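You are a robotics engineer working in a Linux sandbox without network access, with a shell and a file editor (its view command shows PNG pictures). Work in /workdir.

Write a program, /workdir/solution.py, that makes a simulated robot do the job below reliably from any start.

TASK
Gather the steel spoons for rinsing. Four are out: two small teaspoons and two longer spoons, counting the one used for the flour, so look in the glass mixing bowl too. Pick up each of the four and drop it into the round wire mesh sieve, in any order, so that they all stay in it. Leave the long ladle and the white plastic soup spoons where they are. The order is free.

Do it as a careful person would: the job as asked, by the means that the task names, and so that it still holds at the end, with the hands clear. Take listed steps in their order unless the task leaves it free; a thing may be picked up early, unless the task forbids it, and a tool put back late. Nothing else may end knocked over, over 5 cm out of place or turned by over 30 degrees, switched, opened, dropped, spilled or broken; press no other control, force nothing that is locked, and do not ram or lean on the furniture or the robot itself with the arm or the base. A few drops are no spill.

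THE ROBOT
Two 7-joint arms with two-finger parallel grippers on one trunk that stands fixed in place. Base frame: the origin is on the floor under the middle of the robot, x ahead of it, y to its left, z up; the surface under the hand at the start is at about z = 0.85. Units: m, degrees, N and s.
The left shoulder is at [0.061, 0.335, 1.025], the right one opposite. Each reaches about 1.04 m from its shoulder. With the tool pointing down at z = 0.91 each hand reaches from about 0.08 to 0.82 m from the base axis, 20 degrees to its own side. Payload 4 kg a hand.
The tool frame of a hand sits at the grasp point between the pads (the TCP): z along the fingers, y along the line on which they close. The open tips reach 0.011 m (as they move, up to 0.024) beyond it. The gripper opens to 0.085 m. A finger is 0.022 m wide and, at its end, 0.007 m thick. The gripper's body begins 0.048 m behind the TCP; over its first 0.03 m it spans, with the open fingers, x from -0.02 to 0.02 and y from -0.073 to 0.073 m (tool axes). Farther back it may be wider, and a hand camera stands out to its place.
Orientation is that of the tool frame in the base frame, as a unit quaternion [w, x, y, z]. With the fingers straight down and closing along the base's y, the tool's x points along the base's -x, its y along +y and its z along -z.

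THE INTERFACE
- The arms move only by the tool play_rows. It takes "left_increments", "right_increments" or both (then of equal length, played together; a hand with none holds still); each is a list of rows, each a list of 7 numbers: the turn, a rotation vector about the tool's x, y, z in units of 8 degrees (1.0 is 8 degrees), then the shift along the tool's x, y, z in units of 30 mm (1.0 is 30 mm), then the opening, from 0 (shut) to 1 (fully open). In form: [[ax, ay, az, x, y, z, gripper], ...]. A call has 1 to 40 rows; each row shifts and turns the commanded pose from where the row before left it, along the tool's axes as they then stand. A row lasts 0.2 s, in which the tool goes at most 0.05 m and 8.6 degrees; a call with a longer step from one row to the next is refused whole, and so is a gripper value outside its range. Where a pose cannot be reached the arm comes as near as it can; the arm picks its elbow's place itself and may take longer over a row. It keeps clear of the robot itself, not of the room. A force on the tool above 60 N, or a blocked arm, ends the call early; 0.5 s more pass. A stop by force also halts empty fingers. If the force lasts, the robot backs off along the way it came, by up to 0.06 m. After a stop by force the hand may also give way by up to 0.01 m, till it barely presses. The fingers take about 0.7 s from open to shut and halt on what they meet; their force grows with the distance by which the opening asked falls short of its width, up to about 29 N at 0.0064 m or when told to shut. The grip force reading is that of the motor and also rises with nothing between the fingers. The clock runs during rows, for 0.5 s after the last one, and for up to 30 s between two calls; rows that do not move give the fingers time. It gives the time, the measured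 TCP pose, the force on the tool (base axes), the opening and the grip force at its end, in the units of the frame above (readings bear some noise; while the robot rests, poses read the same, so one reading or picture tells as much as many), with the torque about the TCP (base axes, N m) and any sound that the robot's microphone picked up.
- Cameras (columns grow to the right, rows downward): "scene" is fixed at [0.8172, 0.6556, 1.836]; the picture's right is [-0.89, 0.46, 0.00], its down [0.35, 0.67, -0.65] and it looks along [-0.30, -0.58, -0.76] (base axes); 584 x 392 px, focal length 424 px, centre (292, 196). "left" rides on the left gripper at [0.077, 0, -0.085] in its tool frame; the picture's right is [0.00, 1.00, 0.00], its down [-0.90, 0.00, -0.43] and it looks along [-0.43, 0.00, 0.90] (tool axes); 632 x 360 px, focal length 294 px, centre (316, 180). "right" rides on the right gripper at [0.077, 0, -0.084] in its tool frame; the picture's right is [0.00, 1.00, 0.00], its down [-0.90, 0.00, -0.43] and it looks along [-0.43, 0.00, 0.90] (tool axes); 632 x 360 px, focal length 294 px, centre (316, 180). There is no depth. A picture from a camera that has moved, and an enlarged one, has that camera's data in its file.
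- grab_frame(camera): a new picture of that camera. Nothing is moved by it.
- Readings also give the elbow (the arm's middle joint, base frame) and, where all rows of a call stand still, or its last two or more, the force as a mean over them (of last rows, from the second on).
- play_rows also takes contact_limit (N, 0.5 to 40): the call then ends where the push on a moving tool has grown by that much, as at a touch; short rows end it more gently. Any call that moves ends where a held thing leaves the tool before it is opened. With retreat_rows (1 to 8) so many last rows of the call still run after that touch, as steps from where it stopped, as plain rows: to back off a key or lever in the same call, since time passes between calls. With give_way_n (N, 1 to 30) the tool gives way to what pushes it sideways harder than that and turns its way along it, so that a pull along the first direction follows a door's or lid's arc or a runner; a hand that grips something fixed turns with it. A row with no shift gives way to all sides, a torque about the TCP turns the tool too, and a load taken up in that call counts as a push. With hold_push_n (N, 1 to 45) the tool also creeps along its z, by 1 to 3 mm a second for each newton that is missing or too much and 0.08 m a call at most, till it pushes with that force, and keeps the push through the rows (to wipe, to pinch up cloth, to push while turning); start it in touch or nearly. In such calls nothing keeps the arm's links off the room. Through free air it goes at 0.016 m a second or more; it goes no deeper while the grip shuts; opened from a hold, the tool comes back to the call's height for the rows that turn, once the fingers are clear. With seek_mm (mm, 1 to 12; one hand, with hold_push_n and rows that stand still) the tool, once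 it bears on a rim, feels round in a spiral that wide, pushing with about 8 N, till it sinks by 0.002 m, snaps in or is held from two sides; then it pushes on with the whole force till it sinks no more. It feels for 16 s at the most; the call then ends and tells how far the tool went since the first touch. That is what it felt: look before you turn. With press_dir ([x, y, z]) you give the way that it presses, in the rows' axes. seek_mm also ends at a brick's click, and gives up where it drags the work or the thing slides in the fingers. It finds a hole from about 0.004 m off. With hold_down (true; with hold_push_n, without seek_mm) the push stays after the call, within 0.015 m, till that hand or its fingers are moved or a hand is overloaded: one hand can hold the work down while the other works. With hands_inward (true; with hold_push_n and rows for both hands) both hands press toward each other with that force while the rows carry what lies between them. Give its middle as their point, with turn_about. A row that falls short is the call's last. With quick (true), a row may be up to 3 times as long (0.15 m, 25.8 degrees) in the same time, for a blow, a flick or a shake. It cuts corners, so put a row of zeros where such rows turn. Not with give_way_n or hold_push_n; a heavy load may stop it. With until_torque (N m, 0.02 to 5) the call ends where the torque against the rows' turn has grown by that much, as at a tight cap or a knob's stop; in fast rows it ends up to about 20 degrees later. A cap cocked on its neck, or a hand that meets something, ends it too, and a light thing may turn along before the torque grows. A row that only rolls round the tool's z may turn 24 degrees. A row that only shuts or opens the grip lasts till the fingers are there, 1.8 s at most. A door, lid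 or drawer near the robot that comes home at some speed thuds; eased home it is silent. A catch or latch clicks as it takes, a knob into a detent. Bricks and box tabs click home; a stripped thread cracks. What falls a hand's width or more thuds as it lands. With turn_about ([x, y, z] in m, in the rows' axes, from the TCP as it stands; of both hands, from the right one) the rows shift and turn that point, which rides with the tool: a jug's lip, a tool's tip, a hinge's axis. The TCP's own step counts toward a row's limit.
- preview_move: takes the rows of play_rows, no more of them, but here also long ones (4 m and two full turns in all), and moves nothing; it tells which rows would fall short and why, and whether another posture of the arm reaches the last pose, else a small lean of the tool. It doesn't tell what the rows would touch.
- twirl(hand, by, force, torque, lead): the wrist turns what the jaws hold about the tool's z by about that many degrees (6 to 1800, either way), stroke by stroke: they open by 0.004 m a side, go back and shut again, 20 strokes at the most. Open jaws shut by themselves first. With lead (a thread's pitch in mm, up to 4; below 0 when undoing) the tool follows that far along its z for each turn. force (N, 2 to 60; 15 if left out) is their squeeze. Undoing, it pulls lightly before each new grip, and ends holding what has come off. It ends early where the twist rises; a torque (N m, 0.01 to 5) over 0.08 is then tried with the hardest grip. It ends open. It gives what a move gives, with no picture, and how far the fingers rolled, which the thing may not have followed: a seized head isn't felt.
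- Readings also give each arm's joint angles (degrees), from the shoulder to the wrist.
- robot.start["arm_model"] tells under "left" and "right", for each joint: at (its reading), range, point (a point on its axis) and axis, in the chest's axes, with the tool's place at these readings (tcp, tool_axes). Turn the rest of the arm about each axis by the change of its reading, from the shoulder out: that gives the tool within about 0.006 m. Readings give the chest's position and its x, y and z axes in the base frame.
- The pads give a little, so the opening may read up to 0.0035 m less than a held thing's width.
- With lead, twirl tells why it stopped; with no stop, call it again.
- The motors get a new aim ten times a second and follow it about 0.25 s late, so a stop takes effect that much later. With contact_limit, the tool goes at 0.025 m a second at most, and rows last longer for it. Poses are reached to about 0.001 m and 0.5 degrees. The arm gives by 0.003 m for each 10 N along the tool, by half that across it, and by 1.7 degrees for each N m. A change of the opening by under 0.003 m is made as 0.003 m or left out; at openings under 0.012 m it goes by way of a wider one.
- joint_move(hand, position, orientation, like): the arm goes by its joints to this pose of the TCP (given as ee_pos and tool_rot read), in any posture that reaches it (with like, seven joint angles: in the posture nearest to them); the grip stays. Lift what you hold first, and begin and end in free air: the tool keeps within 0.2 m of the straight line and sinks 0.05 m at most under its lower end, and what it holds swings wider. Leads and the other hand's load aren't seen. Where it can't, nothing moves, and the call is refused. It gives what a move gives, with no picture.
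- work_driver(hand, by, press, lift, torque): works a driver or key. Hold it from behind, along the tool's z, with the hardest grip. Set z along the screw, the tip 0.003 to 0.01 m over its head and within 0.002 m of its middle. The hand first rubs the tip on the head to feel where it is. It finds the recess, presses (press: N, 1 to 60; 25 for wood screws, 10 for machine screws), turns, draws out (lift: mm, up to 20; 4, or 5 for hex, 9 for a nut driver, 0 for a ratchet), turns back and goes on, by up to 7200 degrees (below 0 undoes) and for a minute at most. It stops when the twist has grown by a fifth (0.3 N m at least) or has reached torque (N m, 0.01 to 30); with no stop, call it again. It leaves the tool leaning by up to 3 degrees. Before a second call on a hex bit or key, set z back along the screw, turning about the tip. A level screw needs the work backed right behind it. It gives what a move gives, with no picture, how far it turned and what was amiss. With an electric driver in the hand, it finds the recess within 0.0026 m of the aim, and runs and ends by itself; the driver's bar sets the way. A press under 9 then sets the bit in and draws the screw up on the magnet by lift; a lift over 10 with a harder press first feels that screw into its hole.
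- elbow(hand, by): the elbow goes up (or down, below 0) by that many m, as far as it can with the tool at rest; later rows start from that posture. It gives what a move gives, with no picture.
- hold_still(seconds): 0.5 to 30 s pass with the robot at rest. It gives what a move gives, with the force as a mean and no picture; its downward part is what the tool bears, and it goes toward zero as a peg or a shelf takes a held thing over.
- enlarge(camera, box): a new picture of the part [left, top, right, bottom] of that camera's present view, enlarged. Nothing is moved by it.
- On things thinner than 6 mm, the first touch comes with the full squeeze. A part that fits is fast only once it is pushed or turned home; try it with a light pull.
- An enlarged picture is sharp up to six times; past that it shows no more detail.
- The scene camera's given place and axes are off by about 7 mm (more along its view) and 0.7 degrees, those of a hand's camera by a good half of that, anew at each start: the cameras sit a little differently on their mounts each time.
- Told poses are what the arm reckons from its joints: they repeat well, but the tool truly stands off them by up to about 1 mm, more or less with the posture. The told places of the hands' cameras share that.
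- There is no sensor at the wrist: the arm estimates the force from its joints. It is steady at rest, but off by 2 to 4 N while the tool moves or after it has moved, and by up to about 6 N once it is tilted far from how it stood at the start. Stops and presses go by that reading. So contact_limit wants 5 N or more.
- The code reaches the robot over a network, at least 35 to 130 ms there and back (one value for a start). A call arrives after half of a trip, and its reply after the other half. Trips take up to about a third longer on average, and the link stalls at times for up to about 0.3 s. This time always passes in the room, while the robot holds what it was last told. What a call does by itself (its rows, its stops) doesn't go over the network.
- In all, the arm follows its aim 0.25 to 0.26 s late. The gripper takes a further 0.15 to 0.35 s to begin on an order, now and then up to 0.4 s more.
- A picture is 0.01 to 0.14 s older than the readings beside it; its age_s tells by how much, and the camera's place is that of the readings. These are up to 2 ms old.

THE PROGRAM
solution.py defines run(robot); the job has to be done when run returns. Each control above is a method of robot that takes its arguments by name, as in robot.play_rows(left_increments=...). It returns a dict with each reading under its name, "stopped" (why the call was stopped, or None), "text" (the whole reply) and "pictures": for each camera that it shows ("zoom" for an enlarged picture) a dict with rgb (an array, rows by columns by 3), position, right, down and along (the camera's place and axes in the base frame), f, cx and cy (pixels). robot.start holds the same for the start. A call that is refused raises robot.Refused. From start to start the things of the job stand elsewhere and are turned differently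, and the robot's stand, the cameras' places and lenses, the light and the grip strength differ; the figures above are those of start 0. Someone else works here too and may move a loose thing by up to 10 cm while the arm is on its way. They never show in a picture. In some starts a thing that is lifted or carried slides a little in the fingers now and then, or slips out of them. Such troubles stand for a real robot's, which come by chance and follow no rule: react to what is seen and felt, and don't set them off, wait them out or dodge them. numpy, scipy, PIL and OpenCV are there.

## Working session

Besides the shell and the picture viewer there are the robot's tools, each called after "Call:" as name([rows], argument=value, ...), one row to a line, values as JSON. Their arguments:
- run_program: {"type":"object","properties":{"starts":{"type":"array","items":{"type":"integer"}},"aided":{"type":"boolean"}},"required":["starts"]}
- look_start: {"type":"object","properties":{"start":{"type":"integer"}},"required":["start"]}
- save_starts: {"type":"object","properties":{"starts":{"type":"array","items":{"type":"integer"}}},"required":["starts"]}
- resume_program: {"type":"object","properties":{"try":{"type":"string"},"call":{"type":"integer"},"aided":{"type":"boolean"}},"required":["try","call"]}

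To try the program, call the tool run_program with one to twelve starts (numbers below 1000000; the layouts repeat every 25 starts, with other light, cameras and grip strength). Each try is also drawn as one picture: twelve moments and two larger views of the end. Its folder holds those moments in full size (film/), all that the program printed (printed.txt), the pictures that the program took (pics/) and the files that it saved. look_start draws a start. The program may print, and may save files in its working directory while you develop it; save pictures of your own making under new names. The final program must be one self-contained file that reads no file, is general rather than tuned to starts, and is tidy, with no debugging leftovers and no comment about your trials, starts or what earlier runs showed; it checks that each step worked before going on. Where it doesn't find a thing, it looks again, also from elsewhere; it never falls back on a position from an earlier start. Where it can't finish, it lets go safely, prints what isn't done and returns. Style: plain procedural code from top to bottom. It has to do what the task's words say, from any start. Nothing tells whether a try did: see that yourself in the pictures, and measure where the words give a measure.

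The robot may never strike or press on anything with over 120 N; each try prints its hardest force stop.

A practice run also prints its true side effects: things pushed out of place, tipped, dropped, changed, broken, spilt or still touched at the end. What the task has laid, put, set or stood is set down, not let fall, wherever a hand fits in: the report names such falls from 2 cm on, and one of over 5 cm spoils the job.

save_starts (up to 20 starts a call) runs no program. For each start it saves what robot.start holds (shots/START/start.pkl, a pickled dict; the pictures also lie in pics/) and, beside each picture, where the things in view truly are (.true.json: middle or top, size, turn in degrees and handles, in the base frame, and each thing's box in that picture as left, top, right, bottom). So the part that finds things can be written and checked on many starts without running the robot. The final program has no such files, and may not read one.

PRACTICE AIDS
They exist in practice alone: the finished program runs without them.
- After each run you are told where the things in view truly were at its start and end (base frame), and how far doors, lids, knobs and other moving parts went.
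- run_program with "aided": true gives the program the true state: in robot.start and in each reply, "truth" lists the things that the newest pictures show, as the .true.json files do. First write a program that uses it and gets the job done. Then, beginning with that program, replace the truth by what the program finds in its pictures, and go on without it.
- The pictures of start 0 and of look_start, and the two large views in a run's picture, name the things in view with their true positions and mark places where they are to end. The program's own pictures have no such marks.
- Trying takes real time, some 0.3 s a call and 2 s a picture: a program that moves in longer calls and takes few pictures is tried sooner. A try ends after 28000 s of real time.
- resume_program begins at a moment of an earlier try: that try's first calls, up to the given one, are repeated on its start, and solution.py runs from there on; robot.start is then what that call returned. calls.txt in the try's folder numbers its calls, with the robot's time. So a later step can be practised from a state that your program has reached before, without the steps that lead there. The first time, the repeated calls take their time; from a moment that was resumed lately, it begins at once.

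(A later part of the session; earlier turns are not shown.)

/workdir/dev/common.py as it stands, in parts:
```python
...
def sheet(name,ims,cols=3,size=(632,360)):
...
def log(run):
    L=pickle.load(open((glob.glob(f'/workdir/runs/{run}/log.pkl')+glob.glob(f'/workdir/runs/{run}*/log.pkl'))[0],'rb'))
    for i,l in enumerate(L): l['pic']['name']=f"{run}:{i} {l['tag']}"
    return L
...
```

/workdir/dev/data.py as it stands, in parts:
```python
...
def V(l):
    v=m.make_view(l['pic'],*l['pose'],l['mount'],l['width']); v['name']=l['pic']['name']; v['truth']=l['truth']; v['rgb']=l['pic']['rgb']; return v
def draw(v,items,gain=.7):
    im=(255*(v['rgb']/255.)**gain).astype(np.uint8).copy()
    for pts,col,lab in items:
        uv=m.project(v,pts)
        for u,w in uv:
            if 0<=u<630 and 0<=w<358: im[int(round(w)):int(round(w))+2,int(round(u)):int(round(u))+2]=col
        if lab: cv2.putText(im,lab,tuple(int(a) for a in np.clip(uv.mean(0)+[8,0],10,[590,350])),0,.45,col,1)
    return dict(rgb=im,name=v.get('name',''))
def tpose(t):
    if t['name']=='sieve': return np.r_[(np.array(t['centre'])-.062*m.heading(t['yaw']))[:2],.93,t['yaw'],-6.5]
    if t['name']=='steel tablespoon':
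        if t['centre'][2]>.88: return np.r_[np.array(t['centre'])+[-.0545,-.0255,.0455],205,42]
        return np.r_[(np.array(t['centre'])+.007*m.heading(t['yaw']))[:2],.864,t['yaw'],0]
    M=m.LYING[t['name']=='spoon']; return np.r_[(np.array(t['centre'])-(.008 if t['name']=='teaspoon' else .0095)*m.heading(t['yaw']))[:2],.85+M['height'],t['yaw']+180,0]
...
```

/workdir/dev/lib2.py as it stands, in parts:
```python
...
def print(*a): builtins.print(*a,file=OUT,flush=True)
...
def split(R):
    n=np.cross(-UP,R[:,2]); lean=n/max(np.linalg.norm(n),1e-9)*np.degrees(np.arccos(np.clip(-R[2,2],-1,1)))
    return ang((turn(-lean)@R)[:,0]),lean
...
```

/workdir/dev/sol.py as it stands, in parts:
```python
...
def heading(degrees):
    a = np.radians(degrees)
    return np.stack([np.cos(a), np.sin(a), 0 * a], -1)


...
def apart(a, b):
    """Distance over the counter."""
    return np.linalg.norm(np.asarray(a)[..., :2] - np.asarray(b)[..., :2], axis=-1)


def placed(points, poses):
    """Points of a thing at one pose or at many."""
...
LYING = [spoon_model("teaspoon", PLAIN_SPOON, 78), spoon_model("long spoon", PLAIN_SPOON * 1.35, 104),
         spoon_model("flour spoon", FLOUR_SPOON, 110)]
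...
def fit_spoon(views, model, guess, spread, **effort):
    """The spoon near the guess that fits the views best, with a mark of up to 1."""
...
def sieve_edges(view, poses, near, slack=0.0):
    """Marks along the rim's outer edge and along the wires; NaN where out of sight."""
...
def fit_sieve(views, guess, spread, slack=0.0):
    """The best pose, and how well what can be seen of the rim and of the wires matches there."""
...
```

Call:
run_program(starts=[58,59,67,68,71,72,73,74], aided=true)

```text
start 58: the program ran to its end; ended at 382 s after 262 calls; force stops 0; side effects: none; picture: runs/012_start58/film.png
truly, at the start (base frame, m): teaspoon middle [0.34, 0.17, 0.857], turned 0.0 degrees; sieve middle [0.33, -0.05, 0.896], turned -90.0 degrees; teaspoon middle [0.53, 0.11, 0.857], turned 0.0 degrees; spoon middle [0.224, 0.394, 0.859], turned 62.0 degrees; steel tablespoon middle [0.768, -0.217, 0.905], turned -152.0 degrees; chopped green chilli bowl middle [0.595, -0.045, 0.868], turned -90.0 degrees; ladle middle [0.5, -0.15, 0.894], turned -86.0 degrees; chopped onion bowl middle [0.6, 0.05, 0.868], turned -90.0 degrees; chopped coriander bowl middle [0.605, -0.14, 0.868], turned -90.0 degrees; measuring jug middle [0.615, -0.365, 0.922], turned -125.0 degrees; spice box lid middle [0.545, 0.26, 0.857], turned -90.0 degrees; soup spoon middle [0.785, 0.05, 0.869], turned 104.0 degrees
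truly, at the end (base frame, m): teaspoon middle [0.344, 0.026, 0.891], turned -141.0 degrees; sieve middle [0.328, -0.05, 0.896], turned -90.0 degrees; teaspoon middle [0.363, -0.006, 0.901], turned 166.0 degrees; spoon middle [0.347, -0.008, 0.907], turned 117.0 degrees; steel tablespoon middle [0.268, -0.009, 0.921], turned -165.0 degrees; measuring jug middle [0.615, -0.365, 0.922], turned -125.0 degrees; ladle middle [0.5, -0.15, 0.894], turned -86.0 degrees; glass mixing bowl middle [0.802, -0.181, 0.89], turned -90.0 degrees; chopped coriander bowl middle [0.605, -0.14, 0.868], turned -90.0 degrees; skimmer middle [0.831, -0.57, 1.237], turned -175.0 degrees; chopped green chilli bowl middle [0.595, -0.045, 0.868], turned -90.0 degrees; used soup spoon middle [0.829, -0.017, 0.869], turned 24.0 degrees; steel kadai pan middle [0.645, -0.69, 1.036], turned -65.0 degrees; turner middle [0.83, -0.67, 1.246], turned 180.0 degrees; chopped onion bowl middle [0.6, 0.05, 0.868], turned -90.0 degrees; big burner pan support middle [0.645, -0.69, 0.964], turned -90.0 degrees
truly, parts that move: big burner knob turns from 0 (shut) to 170 (open) degrees: 0 at the start, 0 to 0 on the way, 0 at the end; kitchen scale tare button slides from 0 (shut) to 2 (open) mm: -0 at the start, -0 to -0 on the way, -0 at the end; top brown cabinet drawer slides from 0 (shut) to 575 (open) mm: 0 at the start, 0 to 0 on the way, 0 at the end
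All four spoons were dropped into the sieve, and none is left outside it.

start 59: the program ran to its end; ended at 262 s after 180 calls; force stops 0; side effects: none; picture: runs/012_start59/film.png
truly, at the start (base frame, m): teaspoon middle [0.34, 0.12, 0.857], turned 0.0 degrees; sieve middle [0.33, -0.1, 0.896], turned -90.0 degrees; teaspoon middle [0.53, 0.06, 0.857], turned 0.0 degrees; spoon middle [0.293, 0.338, 0.859], turned 71.0 degrees; steel tablespoon middle [0.768, -0.267, 0.905], turned -152.0 degrees; ladle middle [0.5, -0.2, 0.894], turned -86.0 degrees; chopped green chilli bowl middle [0.595, -0.095, 0.868], turned -90.0 degrees; spice box lid middle [0.545, 0.21, 0.857], turned -90.0 degrees; chopped onion bowl middle [0.6, 0.0, 0.868], turned -90.0 degrees; kitchen scale tare button middle [0.482, 0.4, 0.869], slid to -0.0 (shut 0.0, open 0.002); chopped coriander bowl middle [0.605, -0.19, 0.868], turned -90.0 degrees; kitchen scale middle [0.565, 0.46, 0.859], turned -87.0 degrees; cumin seed cup middle [0.703, 0.224, 0.868], turned -90.0 degrees; steel tumbler middle [0.8, 0.33, 1.351], turned -10.0 degrees
truly, at the end (base frame, m): teaspoon middle [0.346, -0.027, 0.892], turned -133.0 degrees; sieve middle [0.327, -0.1, 0.896], turned -91.0 degrees; teaspoon middle [0.371, -0.057, 0.903], turned 164.0 degrees; spoon middle [0.334, -0.079, 0.905], turned 119.0 degrees; steel tablespoon middle [0.272, -0.042, 0.921], turned -176.0 degrees; measuring jug middle [0.615, -0.415, 0.922], turned -125.0 degrees; ladle middle [0.5, -0.2, 0.894], turned -86.0 degrees; glass mixing bowl middle [0.802, -0.231, 0.89], turned -90.0 degrees; chopped coriander bowl middle [0.605, -0.19, 0.868], turned -90.0 degrees; skimmer middle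 [0.831, -0.62, 1.237], turned -175.0 degrees; chopped green chilli bowl middle [0.595, -0.095, 0.868], turned -90.0 degrees; used soup spoon middle [0.829, -0.067, 0.869], turned 24.0 degrees; chopped onion bowl middle [0.6, 0.0, 0.868], turned -90.0 degrees; steel kadai pan middle [0.645, -0.74, 1.036], turned -65.0 degrees; small steel plate middle [0.802, -0.026, 0.86], turned -90.0 degrees; soup spoon middle [0.785, 0.0, 0.869], turned 104.0 degrees
truly, parts that move: kitchen scale tare button slides from 0 (shut) to 2 (open) mm: -0 at the start, -0 to -0 on the way, -0 at the end; big burner knob turns from 0 (shut) to 170 (open) degrees: 0 at the start, 0 to 0 on the way, 0 at the end; top brown cabinet drawer slides from 0 (shut) to 575 (open) mm: 0 at the start, 0 to 0 on the way, 0 at the end; second brown cabinet drawer slides from 0 (shut) to 575 (open) mm: 0 at the start, 0 to 0 on the way, 0 at the end
All four spoons were dropped into the sieve, and none is left outside it.

start 67: the program ran to its end; ended at 478 s after 267 calls; force stops 0; side effects: spice spoon is still touched; picture: runs/012_start67/film.png
truly, at the start (base frame, m): teaspoon middle [0.34, 0.17, 0.857], turned 0.0 degrees; sieve middle [0.33, -0.05, 0.896], turned -90.0 degrees; teaspoon middle [0.53, 0.11, 0.857], turned 0.0 degrees; spoon middle [0.318, 0.333, 0.859], turned 45.0 degrees; steel tablespoon middle [0.768, -0.217, 0.905], turned -152.0 degrees; ladle middle [0.5, -0.15, 0.894], turned -86.0 degrees; chopped green chilli bowl middle [0.595, -0.045, 0.868], turned -90.0 degrees; chopped coriander bowl middle [0.605, -0.14, 0.868], turned -90.0 degrees; chopped onion bowl middle [0.6, 0.05, 0.868], turned -90.0 degrees; kitchen scale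 tare button middle [0.482, 0.45, 0.869], slid to -0.0 (shut 0.0, open 0.002); spice box lid middle [0.545, 0.26, 0.857], turned -90.0 degrees; measuring jug middle [0.615, -0.365, 0.922], turned -125.0 degrees
truly, at the end (base frame, m): teaspoon middle [0.161, 0.265, 0.753], turned -146.0 degrees; sieve middle [0.328, -0.05, 0.896], turned -90.0 degrees; teaspoon middle [0.349, -0.004, 0.893], turned 179.0 degrees; spoon middle [0.354, 0.049, 0.914], turned -157.0 degrees; steel tablespoon middle [0.271, 0.002, 0.92], turned -172.0 degrees; measuring jug middle [0.615, -0.365, 0.922], turned -125.0 degrees; ladle middle [0.5, -0.15, 0.894], turned -86.0 degrees; glass mixing bowl middle [0.802, -0.181, 0.89], turned -90.0 degrees; chopped coriander bowl middle [0.605, -0.14, 0.868], turned -90.0 degrees; skimmer middle [0.831, -0.57, 1.237], turned -175.0 degrees; chopped green chilli bowl middle [0.595, -0.045, 0.868], turned -90.0 degrees; used soup spoon middle [0.829, -0.017, 0.869], turned 24.0 degrees; steel kadai pan middle [0.645, -0.69, 1.036], turned -65.0 degrees; chopped onion bowl middle [0.6, 0.05, 0.868], turned -90.0 degrees; turner middle [0.83, -0.67, 1.246], turned 180.0 degrees; small steel plate middle [0.802, 0.024, 0.86], turned -90.0 degrees
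truly, parts that move: kitchen scale tare button slides from 0 (shut) to 2 (open) mm: -0 at the start, -0 to -0 on the way, -0 at the end; big burner knob turns from 0 (shut) to 170 (open) degrees: 0 at the start, 0 to 0 on the way, 0 at the end; small burner knob turns from 0 (shut) to 170 (open) degrees: 0 at the start, 0 to 0 on the way, 0 at the end; top brown cabinet drawer slides from 0 (shut) to 575 (open) mm: 0 at the start, 0 to 0 on the way, 0 at the end; second brown cabinet drawer slides from 0 (shut) to 575 (open) mm: 0 at the start, 0 to 0 on the way, 0 at the end
Not done: only 3 of the 4 spoons were dropped into the sieve.

start 68: the program ran to its end; ended at 231 s after 159 calls; force stops 0; side effects: none; picture: runs/012_start68/film.png
truly, at the start (base frame, m): teaspoon middle [0.402, 0.266, 0.857], turned 21.0 degrees; sieve middle [0.353, -0.106, 0.896], turned 106.0 degrees; teaspoon middle [0.58, 0.11, 0.857], turned 0.0 degrees; spoon middle [0.438, 0.5, 0.859], turned -109.0 degrees; steel tablespoon middle [0.818, -0.217, 0.905], turned -152.0 degrees; ladle middle [0.55, -0.15, 0.894], turned -86.0 degrees; chopped green chilli bowl middle [0.645, -0.045, 0.868], turned -90.0 degrees; chopped coriander bowl middle [0.655, -0.14, 0.868], turned -90.0 degrees; chopped onion bowl middle [0.65, 0.05, 0.868], turned -90.0 degrees; spice box lid middle [0.595, 0.26, 0.857], turned -90.0 degrees
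truly, at the end (base frame, m): teaspoon middle [0.386, -0.173, 0.89], turned 157.0 degrees; sieve middle [0.353, -0.106, 0.896], turned 106.0 degrees; teaspoon middle [0.382, -0.184, 0.892], turned 124.0 degrees; spoon middle [0.346, -0.199, 0.913], turned 88.0 degrees; steel tablespoon middle [0.34, -0.172, 0.91], turned -141.0 degrees; measuring jug middle [0.665, -0.365, 0.922], turned -125.0 degrees; ladle middle [0.55, -0.15, 0.894], turned -86.0 degrees; glass mixing bowl middle [0.852, -0.181, 0.89], turned -90.0 degrees; chopped coriander bowl middle [0.655, -0.14, 0.868], turned -90.0 degrees; skimmer middle [0.881, -0.57, 1.237], turned -175.0 degrees; chopped green chilli bowl middle [0.645, -0.045, 0.868], turned -90.0 degrees; used soup spoon middle [0.879, -0.017, 0.869], turned 24.0 degrees; steel kadai pan middle [0.695, -0.69, 1.036], turned -65.0 degrees; chopped onion bowl middle [0.65, 0.05, 0.868], turned -90.0 degrees; small steel plate middle [0.852, 0.024, 0.86], turned -90.0 degrees; turner middle [0.88, -0.67, 1.246], turned 180.0 degrees
truly, parts that move: big burner knob turns from 0 (shut) to 170 (open) degrees: 0 at the start, 0 to 0 on the way, 0 at the end; small burner knob turns from 0 (shut) to 170 (open) degrees: 0 at the start, 0 to 0 on the way, 0 at the end; kitchen scale tare button slides from 0 (shut) to 2 (open) mm: -0 at the start, -0 to -0 on the way, -0 at the end
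All four spoons were dropped into the sieve, and none is left outside it.

start 71: the program ran to its end; ended at 236 s after 174 calls; force stops 0; side effects: none; picture: runs/012_start71/film.png
truly, at the start (base frame, m): teaspoon middle [0.329, 0.241, 0.857], turned 179.0 degrees; sieve middle [0.312, -0.031, 0.896], turned -96.0 degrees; teaspoon middle [0.58, 0.16, 0.857], turned 0.0 degrees; spoon middle [0.411, 0.461, 0.859], turned -67.0 degrees; steel tablespoon middle [0.818, -0.167, 0.905], turned -152.0 degrees; spice box lid middle [0.595, 0.31, 0.857], turned -90.0 degrees; kitchen scale tare button middle [0.532, 0.5, 0.869], slid to -0.0 (shut 0.0, open 0.002); ladle middle [0.55, -0.1, 0.894], turned -86.0 degrees; chopped green chilli bowl middle [0.645, 0.005, 0.868], turned -90.0 degrees; kitchen scale middle [0.615, 0.56, 0.859], turned -87.0 degrees; chopped coriander bowl middle [0.655, -0.09, 0.868], turned -90.0 degrees; chopped onion bowl middle [0.65, 0.1, 0.868], turned -90.0 degrees; cumin seed cup middle [0.753, 0.324, 0.868], turned -90.0 degrees; coriander powder cup middle [0.772, 0.263, 0.868], turned -90.0 degrees
truly, at the end (base frame, m): teaspoon middle [0.333, 0.043, 0.891], turned -146.0 degrees; sieve middle [0.31, -0.031, 0.896], turned -96.0 degrees; teaspoon middle [0.355, 0.013, 0.902], turned 170.0 degrees; spoon middle [0.341, -0.01, 0.908], turned 153.0 degrees; steel tablespoon middle [0.253, 0.034, 0.922], turned 175.0 degrees; measuring jug middle [0.665, -0.315, 0.922], turned -125.0 degrees; ladle middle [0.55, -0.1, 0.894], turned -86.0 degrees; glass mixing bowl middle [0.852, -0.131, 0.89], turned -90.0 degrees; skimmer middle [0.881, -0.52, 1.237], turned -175.0 degrees; chopped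 coriander bowl middle [0.655, -0.09, 0.868], turned -90.0 degrees; chopped green chilli bowl middle [0.645, 0.005, 0.868], turned -90.0 degrees; big burner pan support middle [0.695, -0.64, 0.964], turned -90.0 degrees; used soup spoon middle [0.879, 0.033, 0.869], turned 24.0 degrees
truly, parts that move: kitchen scale tare button slides from 0 (shut) to 2 (open) mm: -0 at the start, -0 to -0 on the way, -0 at the end; big burner knob turns from 0 (shut) to 170 (open) degrees: 0 at the start, 0 to 0 on the way, 0 at the end
All four spoons were dropped into the sieve, and none is left outside it.

start 72: the program ran to its end; ended at 239 s after 180 calls; force stops 0; side effects: none; picture: runs/012_start72/film.png
truly, at the start (base frame, m): teaspoon middle [0.44, 0.17, 0.857], turned 0.0 degrees; sieve middle [0.429, -0.22, 0.896], turned 97.0 degrees; teaspoon middle [0.63, 0.11, 0.857], turned 0.0 degrees; spoon middle [0.372, 0.301, 0.859], turned 68.0 degrees; steel tablespoon middle [0.868, -0.217, 0.905], turned -152.0 degrees; ladle middle [0.6, -0.15, 0.894], turned -86.0 degrees; chopped coriander bowl middle [0.705, -0.14, 0.868], turned -90.0 degrees; chopped green chilli bowl middle [0.695, -0.045, 0.868], turned -90.0 degrees; chopped onion bowl middle [0.7, 0.05, 0.868], turned -90.0 degrees; measuring jug middle [0.715, -0.365, 0.922], turned -125.0 degrees
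truly, at the end (base frame, m): teaspoon middle [0.458, -0.281, 0.891], turned 169.0 degrees; sieve middle [0.429, -0.22, 0.896], turned 97.0 degrees; teaspoon middle [0.452, -0.299, 0.892], turned 117.0 degrees; spoon middle [0.42, -0.315, 0.913], turned 92.0 degrees; steel tablespoon middle [0.387, -0.269, 0.911], turned -152.0 degrees; measuring jug middle [0.715, -0.365, 0.922], turned -125.0 degrees; ladle middle [0.6, -0.15, 0.894], turned -86.0 degrees; glass mixing bowl middle [0.902, -0.181, 0.89], turned -90.0 degrees; chopped coriander bowl middle [0.705, -0.14, 0.868], turned -90.0 degrees; skimmer middle [0.931, -0.57, 1.237], turned -175.0 degrees; chopped green chilli bowl middle [0.695, -0.045, 0.868], turned -90.0 degrees; used soup spoon middle [0.929, -0.017, 0.869], turned 24.0 degrees; steel kadai pan middle [0.745, -0.69, 1.036], turned -65.0 degrees; chopped onion bowl middle [0.7, 0.05, 0.868], turned -90.0 degrees; turner middle [0.93, -0.67, 1.246], turned 180.0 degrees; small steel plate middle [0.902, 0.024, 0.86], turned -90.0 degrees
truly, parts that move: big burner knob turns from 0 (shut) to 170 (open) degrees: 0 at the start, 0 to 0 on the way, 0 at the end; kitchen scale tare button slides from 0 (shut) to 2 (open) mm: -0 at the start, -0 to -0 on the way, -0 at the end
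All four spoons were dropped into the sieve, and none is left outside it.

start 73: the program ran to its end; ended at 250 s after 193 calls; force stops 0; side effects: none; picture: runs/012_start73/film.png
truly, at the start (base frame, m): teaspoon middle [0.371, 0.231, 0.857], turned -9.0 degrees; sieve middle [0.43, 0.0, 0.896], turned -90.0 degrees; teaspoon middle [0.659, 0.177, 0.857], turned -180.0 degrees; spoon middle [0.39, 0.483, 0.859], turned -44.0 degrees; steel tablespoon middle [0.868, -0.167, 0.905], turned -152.0 degrees; ladle middle [0.6, -0.1, 0.894], turned -86.0 degrees; spice box lid middle [0.645, 0.31, 0.857], turned -90.0 degrees; kitchen scale tare button middle [0.582, 0.5, 0.869], slid to -0.0 (shut 0.0, open 0.002); chopped green chilli bowl middle [0.695, 0.005, 0.868], turned -90.0 degrees; chopped coriander bowl middle [0.705, -0.09, 0.868], turned -90.0 degrees
truly, at the end (base frame, m): teaspoon middle [0.443, 0.076, 0.891], turned -141.0 degrees; sieve middle [0.428, 0.0, 0.896], turned -90.0 degrees; teaspoon middle [0.465, 0.047, 0.901], turned 173.0 degrees; spoon middle [0.456, 0.028, 0.907], turned 158.0 degrees; steel tablespoon middle [0.37, 0.06, 0.921], turned -178.0 degrees; measuring jug middle [0.715, -0.315, 0.922], turned -125.0 degrees; ladle middle [0.6, -0.1, 0.894], turned -86.0 degrees; glass mixing bowl middle [0.902, -0.131, 0.89], turned -90.0 degrees; chopped coriander bowl middle [0.705, -0.09, 0.868], turned -90.0 degrees; skimmer middle [0.931, -0.52, 1.237], turned -175.0 degrees; chopped green chilli bowl middle [0.695, 0.005, 0.868], turned -90.0 degrees; used soup spoon middle [0.929, 0.033, 0.869], turned 24.0 degrees; steel kadai pan middle [0.745, -0.64, 1.036], turned -65.0 degrees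; turner middle [0.93, -0.62, 1.246], turned 180.0 degrees; chopped onion bowl middle [0.7, 0.1, 0.868], turned -90.0 degrees; big burner pan support middle [0.745, -0.64, 0.964], turned -90.0 degrees
truly, parts that move: kitchen scale tare button slides from 0 (shut) to 2 (open) mm: -0 at the start, -0 to -0 on the way, -0 at the end; big burner knob turns from 0 (shut) to 170 (open) degrees: 0 at the start, 0 to 0 on the way, 0 at the end; small burner knob turns from 0 (shut) to 170 (open) degrees: 0 at the start, 0 to 0 on the way, 0 at the end; top brown cabinet drawer slides from 0 (shut) to 575 (open) mm: 0 at the start, 0 to 0 on the way, 0 at the end; second brown cabinet drawer slides from 0 (shut) to 575 (open) mm: 0 at the start, 0 to 0 on the way, 0 at the end
All four spoons were dropped into the sieve, and none is left outside it.

start 74: the program ran to its end; ended at 234 s after 161 calls; force stops 0; side effects: none; picture: runs/012_start74/film.png
truly, at the start (base frame, m): teaspoon middle [0.411, 0.192, 0.857], turned -75.0 degrees; sieve middle [0.373, -0.085, 0.896], turned 106.0 degrees; teaspoon middle [0.63, 0.06, 0.857], turned 0.0 degrees; spoon middle [0.35, 0.443, 0.859], turned 34.0 degrees; steel tablespoon middle [0.868, -0.267, 0.905], turned -152.0 degrees; kitchen scale tare button middle [0.582, 0.4, 0.869], slid to -0.0 (shut 0.0, open 0.002); spice box lid middle [0.645, 0.21, 0.857], turned -90.0 degrees; ladle middle [0.6, -0.2, 0.894], turned -86.0 degrees
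truly, at the end (base frame, m): teaspoon middle [0.4, -0.15, 0.888], turned -168.0 degrees; sieve middle [0.373, -0.085, 0.896], turned 105.0 degrees; teaspoon middle [0.407, -0.16, 0.892], turned 128.0 degrees; spoon middle [0.374, -0.179, 0.912], turned 91.0 degrees; steel tablespoon middle [0.358, -0.15, 0.909], turned -142.0 degrees; measuring jug middle [0.715, -0.415, 0.922], turned -125.0 degrees; glass mixing bowl middle [0.902, -0.231, 0.89], turned -90.0 degrees; ladle middle [0.6, -0.2, 0.894], turned -86.0 degrees; chopped coriander bowl middle [0.705, -0.19, 0.868], turned -90.0 degrees; chopped green chilli bowl middle [0.695, -0.095, 0.868], turned -90.0 degrees; used soup spoon middle [0.929, -0.067, 0.869], turned 24.0 degrees; chopped onion bowl middle [0.7, 0.0, 0.868], turned -90.0 degrees; small steel plate middle [0.902, -0.026, 0.86], turned -90.0 degrees; soup spoon middle [0.885, 0.0, 0.869], turned 104.0 degrees; steel kadai pan middle [0.745, -0.74, 1.036], turned -65.0 degrees; soup spoon middle [0.936, -0.002, 0.869], turned 100.0 degrees
truly, parts that move: kitchen scale tare button slides from 0 (shut) to 2 (open) mm: -0 at the start, -0 to -0 on the way, -0 at the end; big burner knob turns from 0 (shut) to 170 (open) degrees: 0 at the start, 0 to 0 on the way, 0 at the end; top brown cabinet drawer slides from 0 (shut) to 575 (open) mm: 0 at the start, 0 to 0 on the way, 0 at the end
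All four spoons were dropped into the sieve, and none is left outside it.
```

```bash
cd /workdir; cat > dev/tv.sh <<'EOF'
# compact trace: tv.sh run from to [things to keep]
grep -v "set_fingers 1.000" /workdir/runs/$1/trace.txt | sed -n "$2,$3p" | python3 -c "
import sys,re
keep='$4'.split(',')
for l in sys.stdin:
    l=l.rstrip()
    l=re.sub(r'(tea|spo|ste|sie)\[[^\]]*\]\S*\s?',lambda m:m.group(0).replace(', ',',') if m.group(1) in keep else '',l)
    print(l[:230])
"
EOF
grep -v "set_fingers 1.000" runs/012_start67/trace.txt | grep -n "FAIL\|fetch\|> survey" | cut -c1-220; echo; grep -v "set_fingers 1.000" runs/012_start58/trace.txt | grep -n "FAIL\|fetch\|> survey" | cut -c1-260
```

```text
3:> survey
42:    l move [0.5225 0.1099 1.0800] 179 w 0.0 t 71.7  FAIL at [0.5222 0.1102 0.9346] stopped in row 1 (left hand): the held thing left the tool; the commanded pose is now the measured one [24, 33, -3, 82, 2, 65, 154] [0
43:  = fetch False
63:    l move [0.4966 0.1147 0.9305] 174 w 0.0 t 89.8  FAIL at [0.4967 0.1147 0.9306] stopped in row 2 (left hand): the held thing left the tool; the commanded pose is now the measured one [23, 30, -5, 88, 3, 62, 157] [0
66:  = fetch False
108:  = fetch True
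126:  = fetch False
148:    l move [0.2438 0.2192 1.0290] 173 w 0.0 t 167.4  FAIL at [0.2438 0.2190 1.0293] stopped in row 3 (left hand): the held thing left the tool; the commanded pose is now the measured one [14, -12, -13, 119, -3, 72, 1
151:  = fetch False
198:  = fetch True
247:  = fetch True
248:> survey
274:> survey
302:    r travel [0.9222 -0.3771 1.0800] -83 w 0.0861 t 346.2  FAIL at [0.8491 -0.3233 1.0836] stopped (right hand): the arm was blocked; the commanded pose is now the measured one [7, 44, 7, 45, 6, 55, -82] [-7.1, -3.6,
320:> survey
335:> survey

3:> survey
61:  = fetch True
103:  = fetch True
121:  = fetch False
152:  = follow [0.3313 0.0142 0.9332 270.1 -5.6] 0.43 FAIL
166:  = follow [0.3310 0.0114 0.9299 270.0 -5.5] 0.37 FAIL
180:  = follow [0.3311 0.0119 0.9308 269.7 -5.8] 0.36 FAIL
197:  = fetch False
215:  = fetch False
264:  = fetch True
265:> survey
322:  = fetch True
334:> survey
```

```bash
cd /workdir; sh dev/tv.sh 012_start67 20 70 tea; echo ...; sh dev/tv.sh 012_start67 109 157 tea; echo ...;  sh dev/tv.sh 012_start67 286 320 x
```

```text
> look_over
    l travel [0.5041 0.0701 1.0800] 180 w 0.0852 t 59.5
    look 6 tea[0.34,0.17,0.857]0/0 tea[0.53,0.11,0.857]0/0 
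  = outside_sieve (<teaspoon [0.5222 0.1089 0.8593 179.9 0.0] 0.97>)
  = look_over <teaspoon [0.5222 0.1089 0.8593 179.9 0.0] 0.97>
> pick_up
  = choose_grip (0.000, 0, 0)
    l set_fingers 0.270  w 0.0231 t 62.9
    l move [0.5222 0.1089 0.9755] 180 w 0.0231 t 64.2
    look 7 tea[0.34,0.17,0.857]0/0 tea[0.53,0.11,0.857]0/0 
  = refit <teaspoon [0.5227 0.1093 0.8593 179.9 0.0] 0.96>
    l move [0.5227 0.1093 0.9055] 180 w 0.0231 t 65.7
    look 8 tea[0.34,0.17,0.857]0/0 tea[0.53,0.11,0.857]0/0 
  = refit <teaspoon [0.5225 0.1099 0.8593 179.5 0.0] 0.91>
    l move [0.5225 0.1099 0.8755] 179 w 0.0231 t 68.1
    l set_fingers 0.000  w 0.0068 t 69.5
  = pick_up [0.0000 0.0000 -0.0162 0.0 0.0]
> lift
    l move [0.5225 0.1099 0.9305] 179 w 0.0 t 70.7
    look 9 tea[0.34,0.17,0.857]0/0 tea[0.513,0.113,0.858]-5/1 
  = fit_in_hand [0.0000 0.0000 -0.0162 0.0 0.0]
  = lift None
    l move [0.5225 0.1099 1.0800] 179 w 0.0 t 71.7  FAIL at [0.5222 0.1102 0.9346] stopped in row 1 (left hand): the held thing left the tool; the commanded pose is now the measured one [24, 33, -3, 82, 2, 65, 154] [0.1, -0.5, -0.
  = fetch False
> look_over
    l move [0.5222 0.1102 1.0800] 179 w 0.0 t 74.1
    l travel [0.5045 0.1501 1.0800] 180 w 0.0 t 76.2
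    look 10 tea[0.34,0.17,0.857]0/0 tea[0.513,0.113,0.857]-5/0 
  = outside_sieve (<teaspoon [0.5050 0.1122 0.8593 174.5 0.0] 0.98>)
  = look_over <teaspoon [0.5050 0.1122 0.8593 174.5 0.0] 0.98>
> pick_up
  = choose_grip (0.010, 0, 0)
    l set_fingers 0.270  w 0.0227 t 81.8
    l move [0.4950 0.1132 0.9755] 175 w 0.0227 t 83.2
    look 11 tea[0.34,0.17,0.857]0/0 tea[0.513,0.113,0.857]-5/0 
  = refit <teaspoon [0.5059 0.1128 0.8593 174.7 0.0] 0.98>
    l move [0.4959 0.1137 0.9055] 175 w 0.0227 t 84.8
    look 12 tea[0.34,0.17,0.857]0/0 tea[0.513,0.113,0.857]-5/0 
  = refit <teaspoon [0.5065 0.1137 0.8593 174.4 0.0] 0.92>
    l move [0.4966 0.1147 0.8755] 174 w 0.0227 t 87.2
    l set_fingers 0.000  w 0.0075 t 88.6
  = pick_up [-0.0100 0.0000 -0.0162 0.0 0.0]
> lift
    l move [0.4966 0.1147 0.9305] 174 w 0.0 t 89.8  FAIL at [0.4967 0.1147 0.9306] stopped in row 2 (left hand): the held thing left the tool; the commanded pose is now the measured one [23, 30, -5, 88, 3, 62, 157] [0.6, 0.0, -0.5
  = lift None
    l move [0.4967 0.1147 1.0800] 175 w 0.0 t 91.4
  = fetch False
> look_over
    l travel [0.5041 0.0701 1.0800] 180 w 0.0 t 93.0
    look 13 tea[0.34,0.17,0.857]0/0 tea[0.509,0.111,0.857]-5/18 
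  = outside_sieve (<teaspoon [0.5005 0.1113 0.8593 173.8 0.0] 0.98>)
...
> look_over
    l travel [0.3123 0.1303 1.0800] 180 w 0.03 t 133.5
    look 21 tea[0.34,0.17,0.857]0/0 tea[0.361,0.002,0.897]175/40 
  = outside_sieve (<long spoon [0.3113 0.3252 0.8628 224.7 0.0] 0.98>, <teaspoon [0.3314 0.1689 0.8593 180.6 0.0] 0.98>)
  = look_over <teaspoon [0.3314 0.1689 0.8593 180.6 0.0] 0.98>
> pick_up
  = choose_grip (0.000, 0, 15)
    l set_fingers 0.270  w 0.0237 t 138.6
    l move [0.3311 0.2002 0.9759] -179 w 0.0237 t 142.8
    look 22 tea[0.34,0.17,0.857]0/0 tea[0.361,0.002,0.897]175/40 
  = refit <teaspoon [0.3324 0.1701 0.8593 179.9 0.0] 0.99>
    l move [0.3324 0.1833 0.9083] 180 w 0.0237 t 144.3
    look 23 tea[0.292,0.2,0.857]0/13 tea[0.361,0.002,0.897]175/40 
  = refit None
  = pick_up None
    l move [0.3324 0.1936 0.9470] 180 w 0.0237 t 145.9
    l move [0.3324 0.1936 1.0800] 180 w 0.0237 t 147.5
  = fetch False
> look_over
    l travel [0.3129 0.2103 1.0800] 180 w 0.0237 t 153.0
    look 24 tea[0.261,0.218,0.857]-5/18 tea[0.361,0.002,0.897]175/40 
  = outside_sieve (<teaspoon [0.2520 0.2185 0.8593 173.4 0.0] 0.99>, <long spoon [0.3108 0.3256 0.8628 224.7 0.0] 0.95>)
  = look_over <teaspoon [0.2520 0.2185 0.8593 173.4 0.0] 0.99>
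> pick_up
  = choose_grip (0.010, 0, 0)
    l set_fingers 0.270  w 0.0227 t 157.8
    l move [0.2421 0.2196 0.9755] 173 w 0.0227 t 159.4
    look 25 tea[0.261,0.218,0.857]-5/18 tea[0.361,0.002,0.897]175/40 
  = refit <teaspoon [0.2525 0.2184 0.8593 174.0 0.0] 0.94>
    l move [0.2426 0.2194 0.9055] 174 w 0.0227 t 160.9
    look 26 tea[0.261,0.218,0.857]-5/18 tea[0.361,0.002,0.897]175/40 
  = refit <teaspoon [0.2537 0.2181 0.8593 173.5 0.0] 0.83>
    l move [0.2438 0.2192 0.8755] 173 w 0.0227 t 163.2
    l set_fingers 0.000  w 0.0075 t 164.4
  = pick_up [-0.0100 0.0000 -0.0162 0.0 0.0]
> lift
    l move [0.2438 0.2192 0.9305] 173 w 0.0075 t 165.6
    look 27 tea[0.261,0.218,0.913]-4/18 tea[0.361,0.002,0.897]175/40 
  = fit_in_hand [-0.0100 0.0000 -0.0162 0.0 0.0]
    l move [0.2438 0.2192 1.0290] 173 w 0.0 t 167.4  FAIL at [0.2438 0.2190 1.0293] stopped in row 3 (left hand): the held thing left the tool; the commanded pose is now the measured one [14, -12, -13, 119, -3, 72, 160] [1.0, 1.7,
  = lift None
    l move [0.2438 0.2190 1.0800] 173 w 0.0 t 168.6
  = fetch False
> look_over
    l travel [0.3123 0.1303 1.0800] 180 w 0.0 t 170.3
    look 28 tea[0.158,0.269,0.753]-146/7 tea[0.361,0.002,0.897]175/40 
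  = outside_sieve (<long spoon [0.3109 0.3257 0.8628 224.6 0.0] 0.98>)
  = look_over None
> look_over
...
    l travel [0.3400 0.2200 1.2000] 0 w 0.0852 t 312.9
    look 59
  = find_sieve [0.3268 0.0134 0.9320 270.0 -6.5]
  = outside_sieve (<flour spoon [0.5021 -0.1994 0.8593 93.9 0.0] 0.63>, <teaspoon [0.4990 -0.0766 0.8593 273.7 0.0] 0.63>, <teaspoon [0.3081 -0.1830 0.8593 267.6 0.0] 0.59>, <teaspoon [0.8800 -0.3622 0.8593 277.0 0.0] 0.55>)
> look_over
    l travel [0.2500 0.7500 1.1500] 60 w 0.0852 t 328.9
    r travel [0.5402 -0.0940 1.0800] -86 w 0.0852 t 335.9
    look 60 
  = outside_sieve ()
  = look_over None
> look_over
    r travel [0.3472 -0.2047 1.0800] -92 w 0.0852 t 341.1
    look 61 
  = outside_sieve ()
  = look_over None
> look_over
    r travel [0.9222 -0.3771 1.0800] -83 w 0.0861 t 346.2  FAIL at [0.8491 -0.3233 1.0836] stopped (right hand): the arm was blocked; the commanded pose is now the measured one [7, 44, 7, 45, 6, 55, -82] [-7.1, -3.6, 2.7]
    look 62 
  = outside_sieve ()
  = look_over None
> look_over
    r travel [0.4608 -0.1822 1.0800] 94 w 0.0852 t 356.1
    look 63 
  = outside_sieve ()
  = look_over None
  = find_mixing_bowl [0.8000 -0.1740 0.8700]
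> look_in_bowl
    r travel [0.6266 -0.1299 1.1400] 12 w 0.0852 t 363.4
    look 64 
    r travel [0.6607 -0.2862 1.1400] 12 w 0.0852 t 365.6
    look 65 
  = find_mixing_bowl [0.7920 -0.1660 0.8700]
  = spot_standing <flour spoonS [0.8210 -0.0295 0.9537 89.1 40.3] 0.32>
  = look_in_bowl None
> survey
```

```bash
cd /workdir; sh dev/tv.sh 012_start58 104 215 spo,sie
```

```text
> look_over
    l travel [0.2493 0.3525 1.0800] -118 w 0.0299 t 137.0
    look 22 sie[0.33,-0.05,0.896]-90/0 spo[0.224,0.394,0.859]62/0 
  = outside_sieve (<long spoon [0.2188 0.3838 0.8628 242.3 0.0] 0.95>)
  = look_over <long spoon [0.2188 0.3838 0.8628 242.3 0.0] 0.95>
> pick_up
  = choose_grip (0.000, 0, 0)
    l set_fingers 0.270  w 0.0229 t 141.1
    l move [0.2351 0.3889 0.9772] -118 w 0.0229 t 142.3
    look 23 sie[0.33,-0.05,0.896]-90/0 spo[0.224,0.394,0.859]62/0 
  = refit <long spoon [0.2193 0.3850 0.8628 242.0 0.0] 0.82>
    l move [0.2253 0.3869 0.9078] -118 w 0.0229 t 143.5
    look 24 sie[0.33,-0.05,0.896]-90/0 spo[0.243,0.34,0.859]65/13 
  = refit None
  = pick_up None
    l move [0.2306 0.3886 0.9474] -118 w 0.0229 t 144.6
    l move [0.2306 0.3886 1.0800] -118 w 0.0229 t 146.0
  = fetch False
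> look_over
    l travel [0.1787 0.3901 1.0800] -118 w 0.0229 t 147.7
    look 25 sie[0.33,-0.05,0.896]-90/0 spo[0.243,0.34,0.859]65/14 
  = outside_sieve (<long spoon [0.2384 0.3297 0.8628 246.2 0.0] 0.88>)
  = look_over <long spoon [0.2384 0.3297 0.8628 246.2 0.0] 0.88>
> pick_up
  = choose_grip (0.010, 0, 0)
    l travel [0.2365 0.3204 1.0800] -114 w 0.0847 t 153.6
    l set_fingers 0.270  w 0.0223 t 155.2
    l move [0.2487 0.3194 0.9771] -114 w 0.0223 t 156.4
    look 26 sie[0.33,-0.05,0.896]-90/0 spo[0.243,0.34,0.859]65/14 
  = refit <long spoon [0.2400 0.3306 0.8628 245.8 0.0] 0.74>
    l move [0.2412 0.3211 0.9075] -114 w 0.0223 t 157.7
    look 27 sie[0.33,-0.05,0.896]-90/0 spo[0.243,0.34,0.859]65/14 
  = refit <long spoon [0.2402 0.3301 0.8628 245.6 0.0] 0.65>
    l move [0.2380 0.3209 0.8777] -114 w 0.0223 t 159.7
    l set_fingers 0.000  w 0.0096 t 160.9
  = pick_up [-0.0099 0.0000 -0.0146 0.0 -2.2]
> lift
    l move [0.2403 0.3207 0.9326] -114 w 0.0096 t 162.0
    look 28 sie[0.33,-0.05,0.896]-90/0 spo[0.246,0.34,0.914]65/6 
  = fit_in_hand [-0.0099 0.0000 -0.0146 0.0 -2.2]
    l move [0.2403 0.3207 1.0306] -114 w 0.0096 t 163.5
    look 29 sie[0.33,-0.05,0.896]-90/0 spo[0.246,0.339,1.012]65/7 
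  = fit_in_hand [-0.0099 0.0000 -0.0146 0.0 -2.2]
  = lift [-0.0099 0.0000 -0.0146 0.0 -2.2]
> lower_into_sieve
  = choose_drop -50.439
    l move [0.3620 -0.0293 1.0875] -50 w 0.0096 t 167.8
    look 30 sie[0.33,-0.05,0.896]-90/0 spo[0.359,-0.025,1.06]129/37 
  = follow [0.3313 0.0142 0.9332 270.1 -5.6] 0.43 FAIL
  = lower_into_sieve False
    l move [0.3620 -0.0293 1.1400] -50 w 0.0096 t 169.7
> refind_sieve
    l travel [0.3474 0.0126 1.2000] -50 w 0.0096 t 172.9
    look 31 sie[0.33,-0.05,0.896]-90/0 spo[0.336,0.025,1.178]129/15 
    l travel [0.3674 0.1126 1.2000] -50 w 0.0096 t 174.5
    look 32 sie[0.33,-0.05,0.896]-90/0 spo[0.356,0.126,1.178]129/15 
  = find_sieve [0.3315 0.0117 0.9299 270.2 -5.5]
  = refind_sieve True
> lower_into_sieve
  = choose_drop -50.076
    l move [0.3664 -0.0300 1.0842] -50 w 0.0096 t 177.4
    look 33 sie[0.33,-0.05,0.896]-90/0 spo[0.362,-0.026,1.057]129/37 
  = follow [0.3310 0.0114 0.9299 270.0 -5.5] 0.37 FAIL
  = lower_into_sieve False
    l move [0.3664 -0.0300 1.1400] -50 w 0.0096 t 178.7
> refind_sieve
    l travel [0.3515 0.0117 1.2000] -50 w 0.0096 t 181.9
    look 34 sie[0.33,-0.05,0.896]-90/0 spo[0.341,0.024,1.178]129/16 
    l travel [0.3715 0.1117 1.2000] -50 w 0.0096 t 183.5
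    look 35 sie[0.33,-0.05,0.896]-90/0 spo[0.361,0.125,1.178]129/15 
  = find_sieve [0.3317 0.0118 0.9308 270.0 -5.8]
  = refind_sieve True
> lower_into_sieve
  = choose_drop -50.042
    l move [0.3667 -0.0298 1.0851] -50 w 0.0096 t 186.1
    look 36 sie[0.33,-0.05,0.896]-90/0 spo[0.362,-0.026,1.057]129/37 
  = follow [0.3311 0.0119 0.9308 269.7 -5.8] 0.36 FAIL
  = lower_into_sieve False
    l move [0.3667 -0.0298 1.1400] -50 w 0.0096 t 187.4
> refind_sieve
    l travel [0.3517 0.0118 1.2000] -50 w 0.0096 t 190.6
    look 37 sie[0.33,-0.05,0.896]-90/0 spo[0.341,0.025,1.178]129/15 
    l travel [0.3717 0.1118 1.2000] -50 w 0.0096 t 192.2
    look 38 sie[0.33,-0.05,0.896]-90/0 spo[0.361,0.126,1.179]129/15 
  = find_sieve [0.3316 0.0114 0.9314 270.0 -6.3]
  = refind_sieve True
> put_back
    l travel [0.2380 0.3209 1.0777] -114 w 0.0096 t 199.0
    l move [0.2380 0.3209 0.9377] -114 w 0.0096 t 200.4
    l move [0.2380 0.3209 0.8787] -114 w 0.0096 t 203.3
    l set_fingers 0.350  w 0.0299 t 204.5
  = put_back None
    l move [0.2380 0.3209 1.0800] -114 w 0.0299 t 206.3
  = fetch False
> look_over
    l travel [0.2493 0.3525 1.0800] -118 w 0.0299 t 208.3
    look 39 sie[0.33,-0.05,0.896]-90/0 spo[0.243,0.34,0.859]64/14 
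  = outside_sieve (<long spoon [0.2388 0.3294 0.8628 245.6 0.0] 0.94>)
  = look_over <long spoon [0.2388 0.3294 0.8628 245.6 0.0] 0.94>
> pick_up
  = choose_grip (-0.010, 0, 0)
    l set_fingers 0.270  w 0.0232 t 212.6
    l move [0.2519 0.3387 0.9786] -114 w 0.0232 t 213.8
    look 40 sie[0.33,-0.05,0.896]-90/0 spo[0.243,0.34,0.859]64/14 
  = refit <long spoon [0.2394 0.3300 0.8628 245.4 0.0] 0.73>
    l move [0.2470 0.3392 0.9088] -115 w 0.0232 t 215.1
    look 41 sie[0.33,-0.05,0.896]-90/0 spo[0.243,0.34,0.859]64/14 
  = refit None
  = pick_up None
    l move [0.2502 0.3392 0.9487] -115 w 0.0232 t 216.2
    l move [0.2502 0.3392 1.0800] -115 w 0.0232 t 217.7
  = fetch False
```

```bash
cd /workdir/dev; cat > t27.py <<'EOF'
from data import *
L=log('012_start58')
ims=[]
for i in (30,33):
    v=V(L[i]); P=np.array([.331,.0118,.93,270,-5.8]); P,rim,w=m.fit_sieve([v],P,[.008,.008,0,3,0]); r,_=m.sieve_edges(v,P,P); pts=m.placed(m.RING*(m.RIM_RADIUS+.004),P)
    ims.append(draw(v,[(pts[r>.3],(0,255,0),''),(pts[r<=.3],(255,0,0),'')],1))
for i in (26,41):
    v=V(L[i]); s=m.fit_spoon([v],m.LYING[1],np.array([.2394,.33,.8628,245.4,0]),[.004,.004,0,2,0]); print(s['mark'])
    ims.append(draw(v,[(m.placed(s['model']['edge'],s['pose']),(255,0,0),'')],1))
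L=log('012_start67'); ims+= [L[28]['pic'],L[62]['pic']]
sheet('a',ims,3)
EOF
python t27.py
```

```text
0.74051744
0.47120315
```

View /workdir/out/a.png

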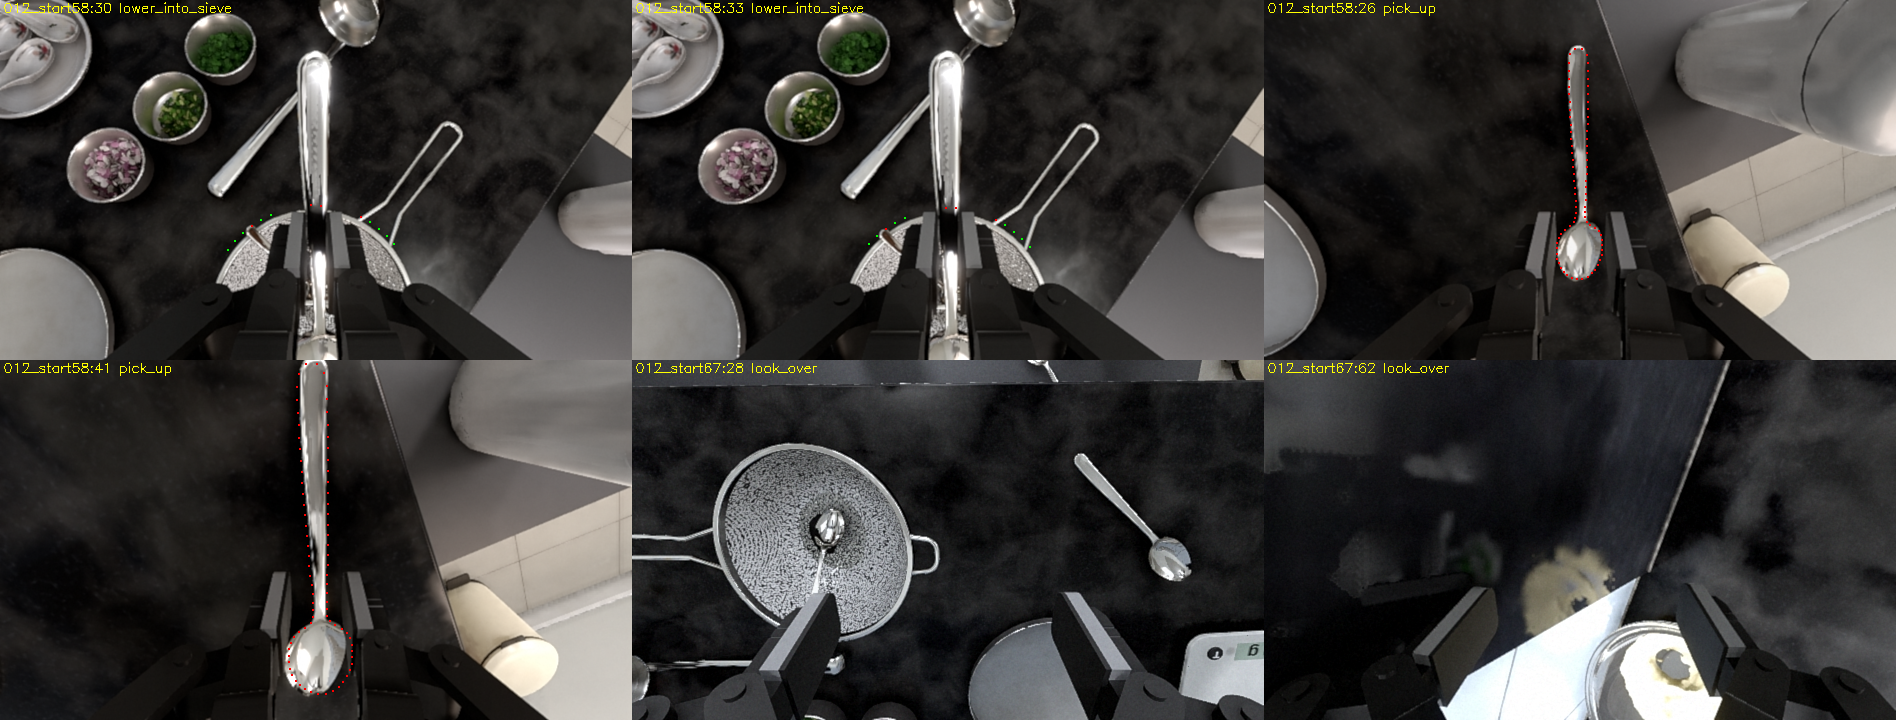

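```bash
cd /workdir/dev; cat > t28.py <<'EOF'
from data import *
rng=np.random.default_rng(1); R=[]; ims=[]
for d in sorted(glob.glob('/workdir/runs/012_*')):
    L=log(os.path.basename(d)); k=0
    for i,l in enumerate(L):
        if l['tag']!='lower_into_sieve': k=0; continue
        T=[t for t in l['truth'] if t['name']=='sieve']
        if not T: continue
        v=V(l); P0=tpose(T[0])
        def marks(P0):
            P,_,_=m.fit_sieve([v],P0,[.008,.008,0,3,0]); r,w=m.sieve_edges(v,P,P)
            return np.isfinite(r).sum(),np.nansum(r),np.isfinite(w).sum(),np.nansum(w),m.apart(P,P0)
        t=marks(P0); F=[marks(P0+np.r_[rng.uniform(.035,.1)*m.heading(rng.uniform(0,360)),0,0]) for _ in range(3)]
        R.append((k,l['hand']=='right',t,F)); k+=1
        if d.endswith('72') and len(ims)<12: ims.append(l['pic'])
pickle.dump(R,open('/tmp/R.pkl','wb'))
for right in (0,1):
  for k in range(3):
    T=np.array([r[2] for r in R if r[0]==k and r[1]==right]); F=np.concatenate([r[3] for r in R if r[0]==k and r[1]==right])
    pc=lambda x:np.percentile(x,[0,10,50,90,100]).round(2)
    print(right,k,len(T),'n',pc(T[:,0]),'rim',pc(T[:,1]/np.maximum(8,T[:,0])),'false',pc(F[:,1]/np.maximum(8,F[:,0]))[2:],'nfalse',pc(F[:,0])[:2],'err',pc(T[:,4]*1e3)[2:])
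sheet('a',ims,6,(316,180))
EOF
python t28.py
```

```text
0 0 26 n [13. 14. 27. 29. 30.] rim [0.5  0.64 0.87 0.92 0.93] false [0.17 0.29 0.58] nfalse [2.  4.7] err [1.36 2.21 3.34]
0 1 23 n [18. 22. 28. 29. 33.] rim [0.69 0.77 0.9  0.93 0.96] false [0.19 0.37 0.65] nfalse [1. 2.] err [1.12 2.21 2.5 ]
0 2 23 n [19.  21.2 28.  28.  29. ] rim [0.78 0.82 0.93 0.96 0.97] false [0.26 0.51 0.69] nfalse [1.  5.8] err [1.27 2.64 8.45]
1 0 8 n [39.  40.4 43.  45.  45. ] rim [0.8  0.81 0.88 0.89 0.9 ] false [0.13 0.25 0.34] nfalse [25.  29.3] err [1.22 1.94 2.04]
1 1 8 n [35.  36.4 37.5 38.3 39. ] rim [0.79 0.8  0.85 0.88 0.88] false [0.12 0.32 0.35] nfalse [21.  23.3] err [1.16 1.78 1.83]
1 2 8 n [30.  30.7 32.  32.3 33. ] rim [0.57 0.74 0.84 0.88 0.88] false [0.18 0.44 0.51] nfalse [15.  18.3] err [1.61 3.   3.57]
```

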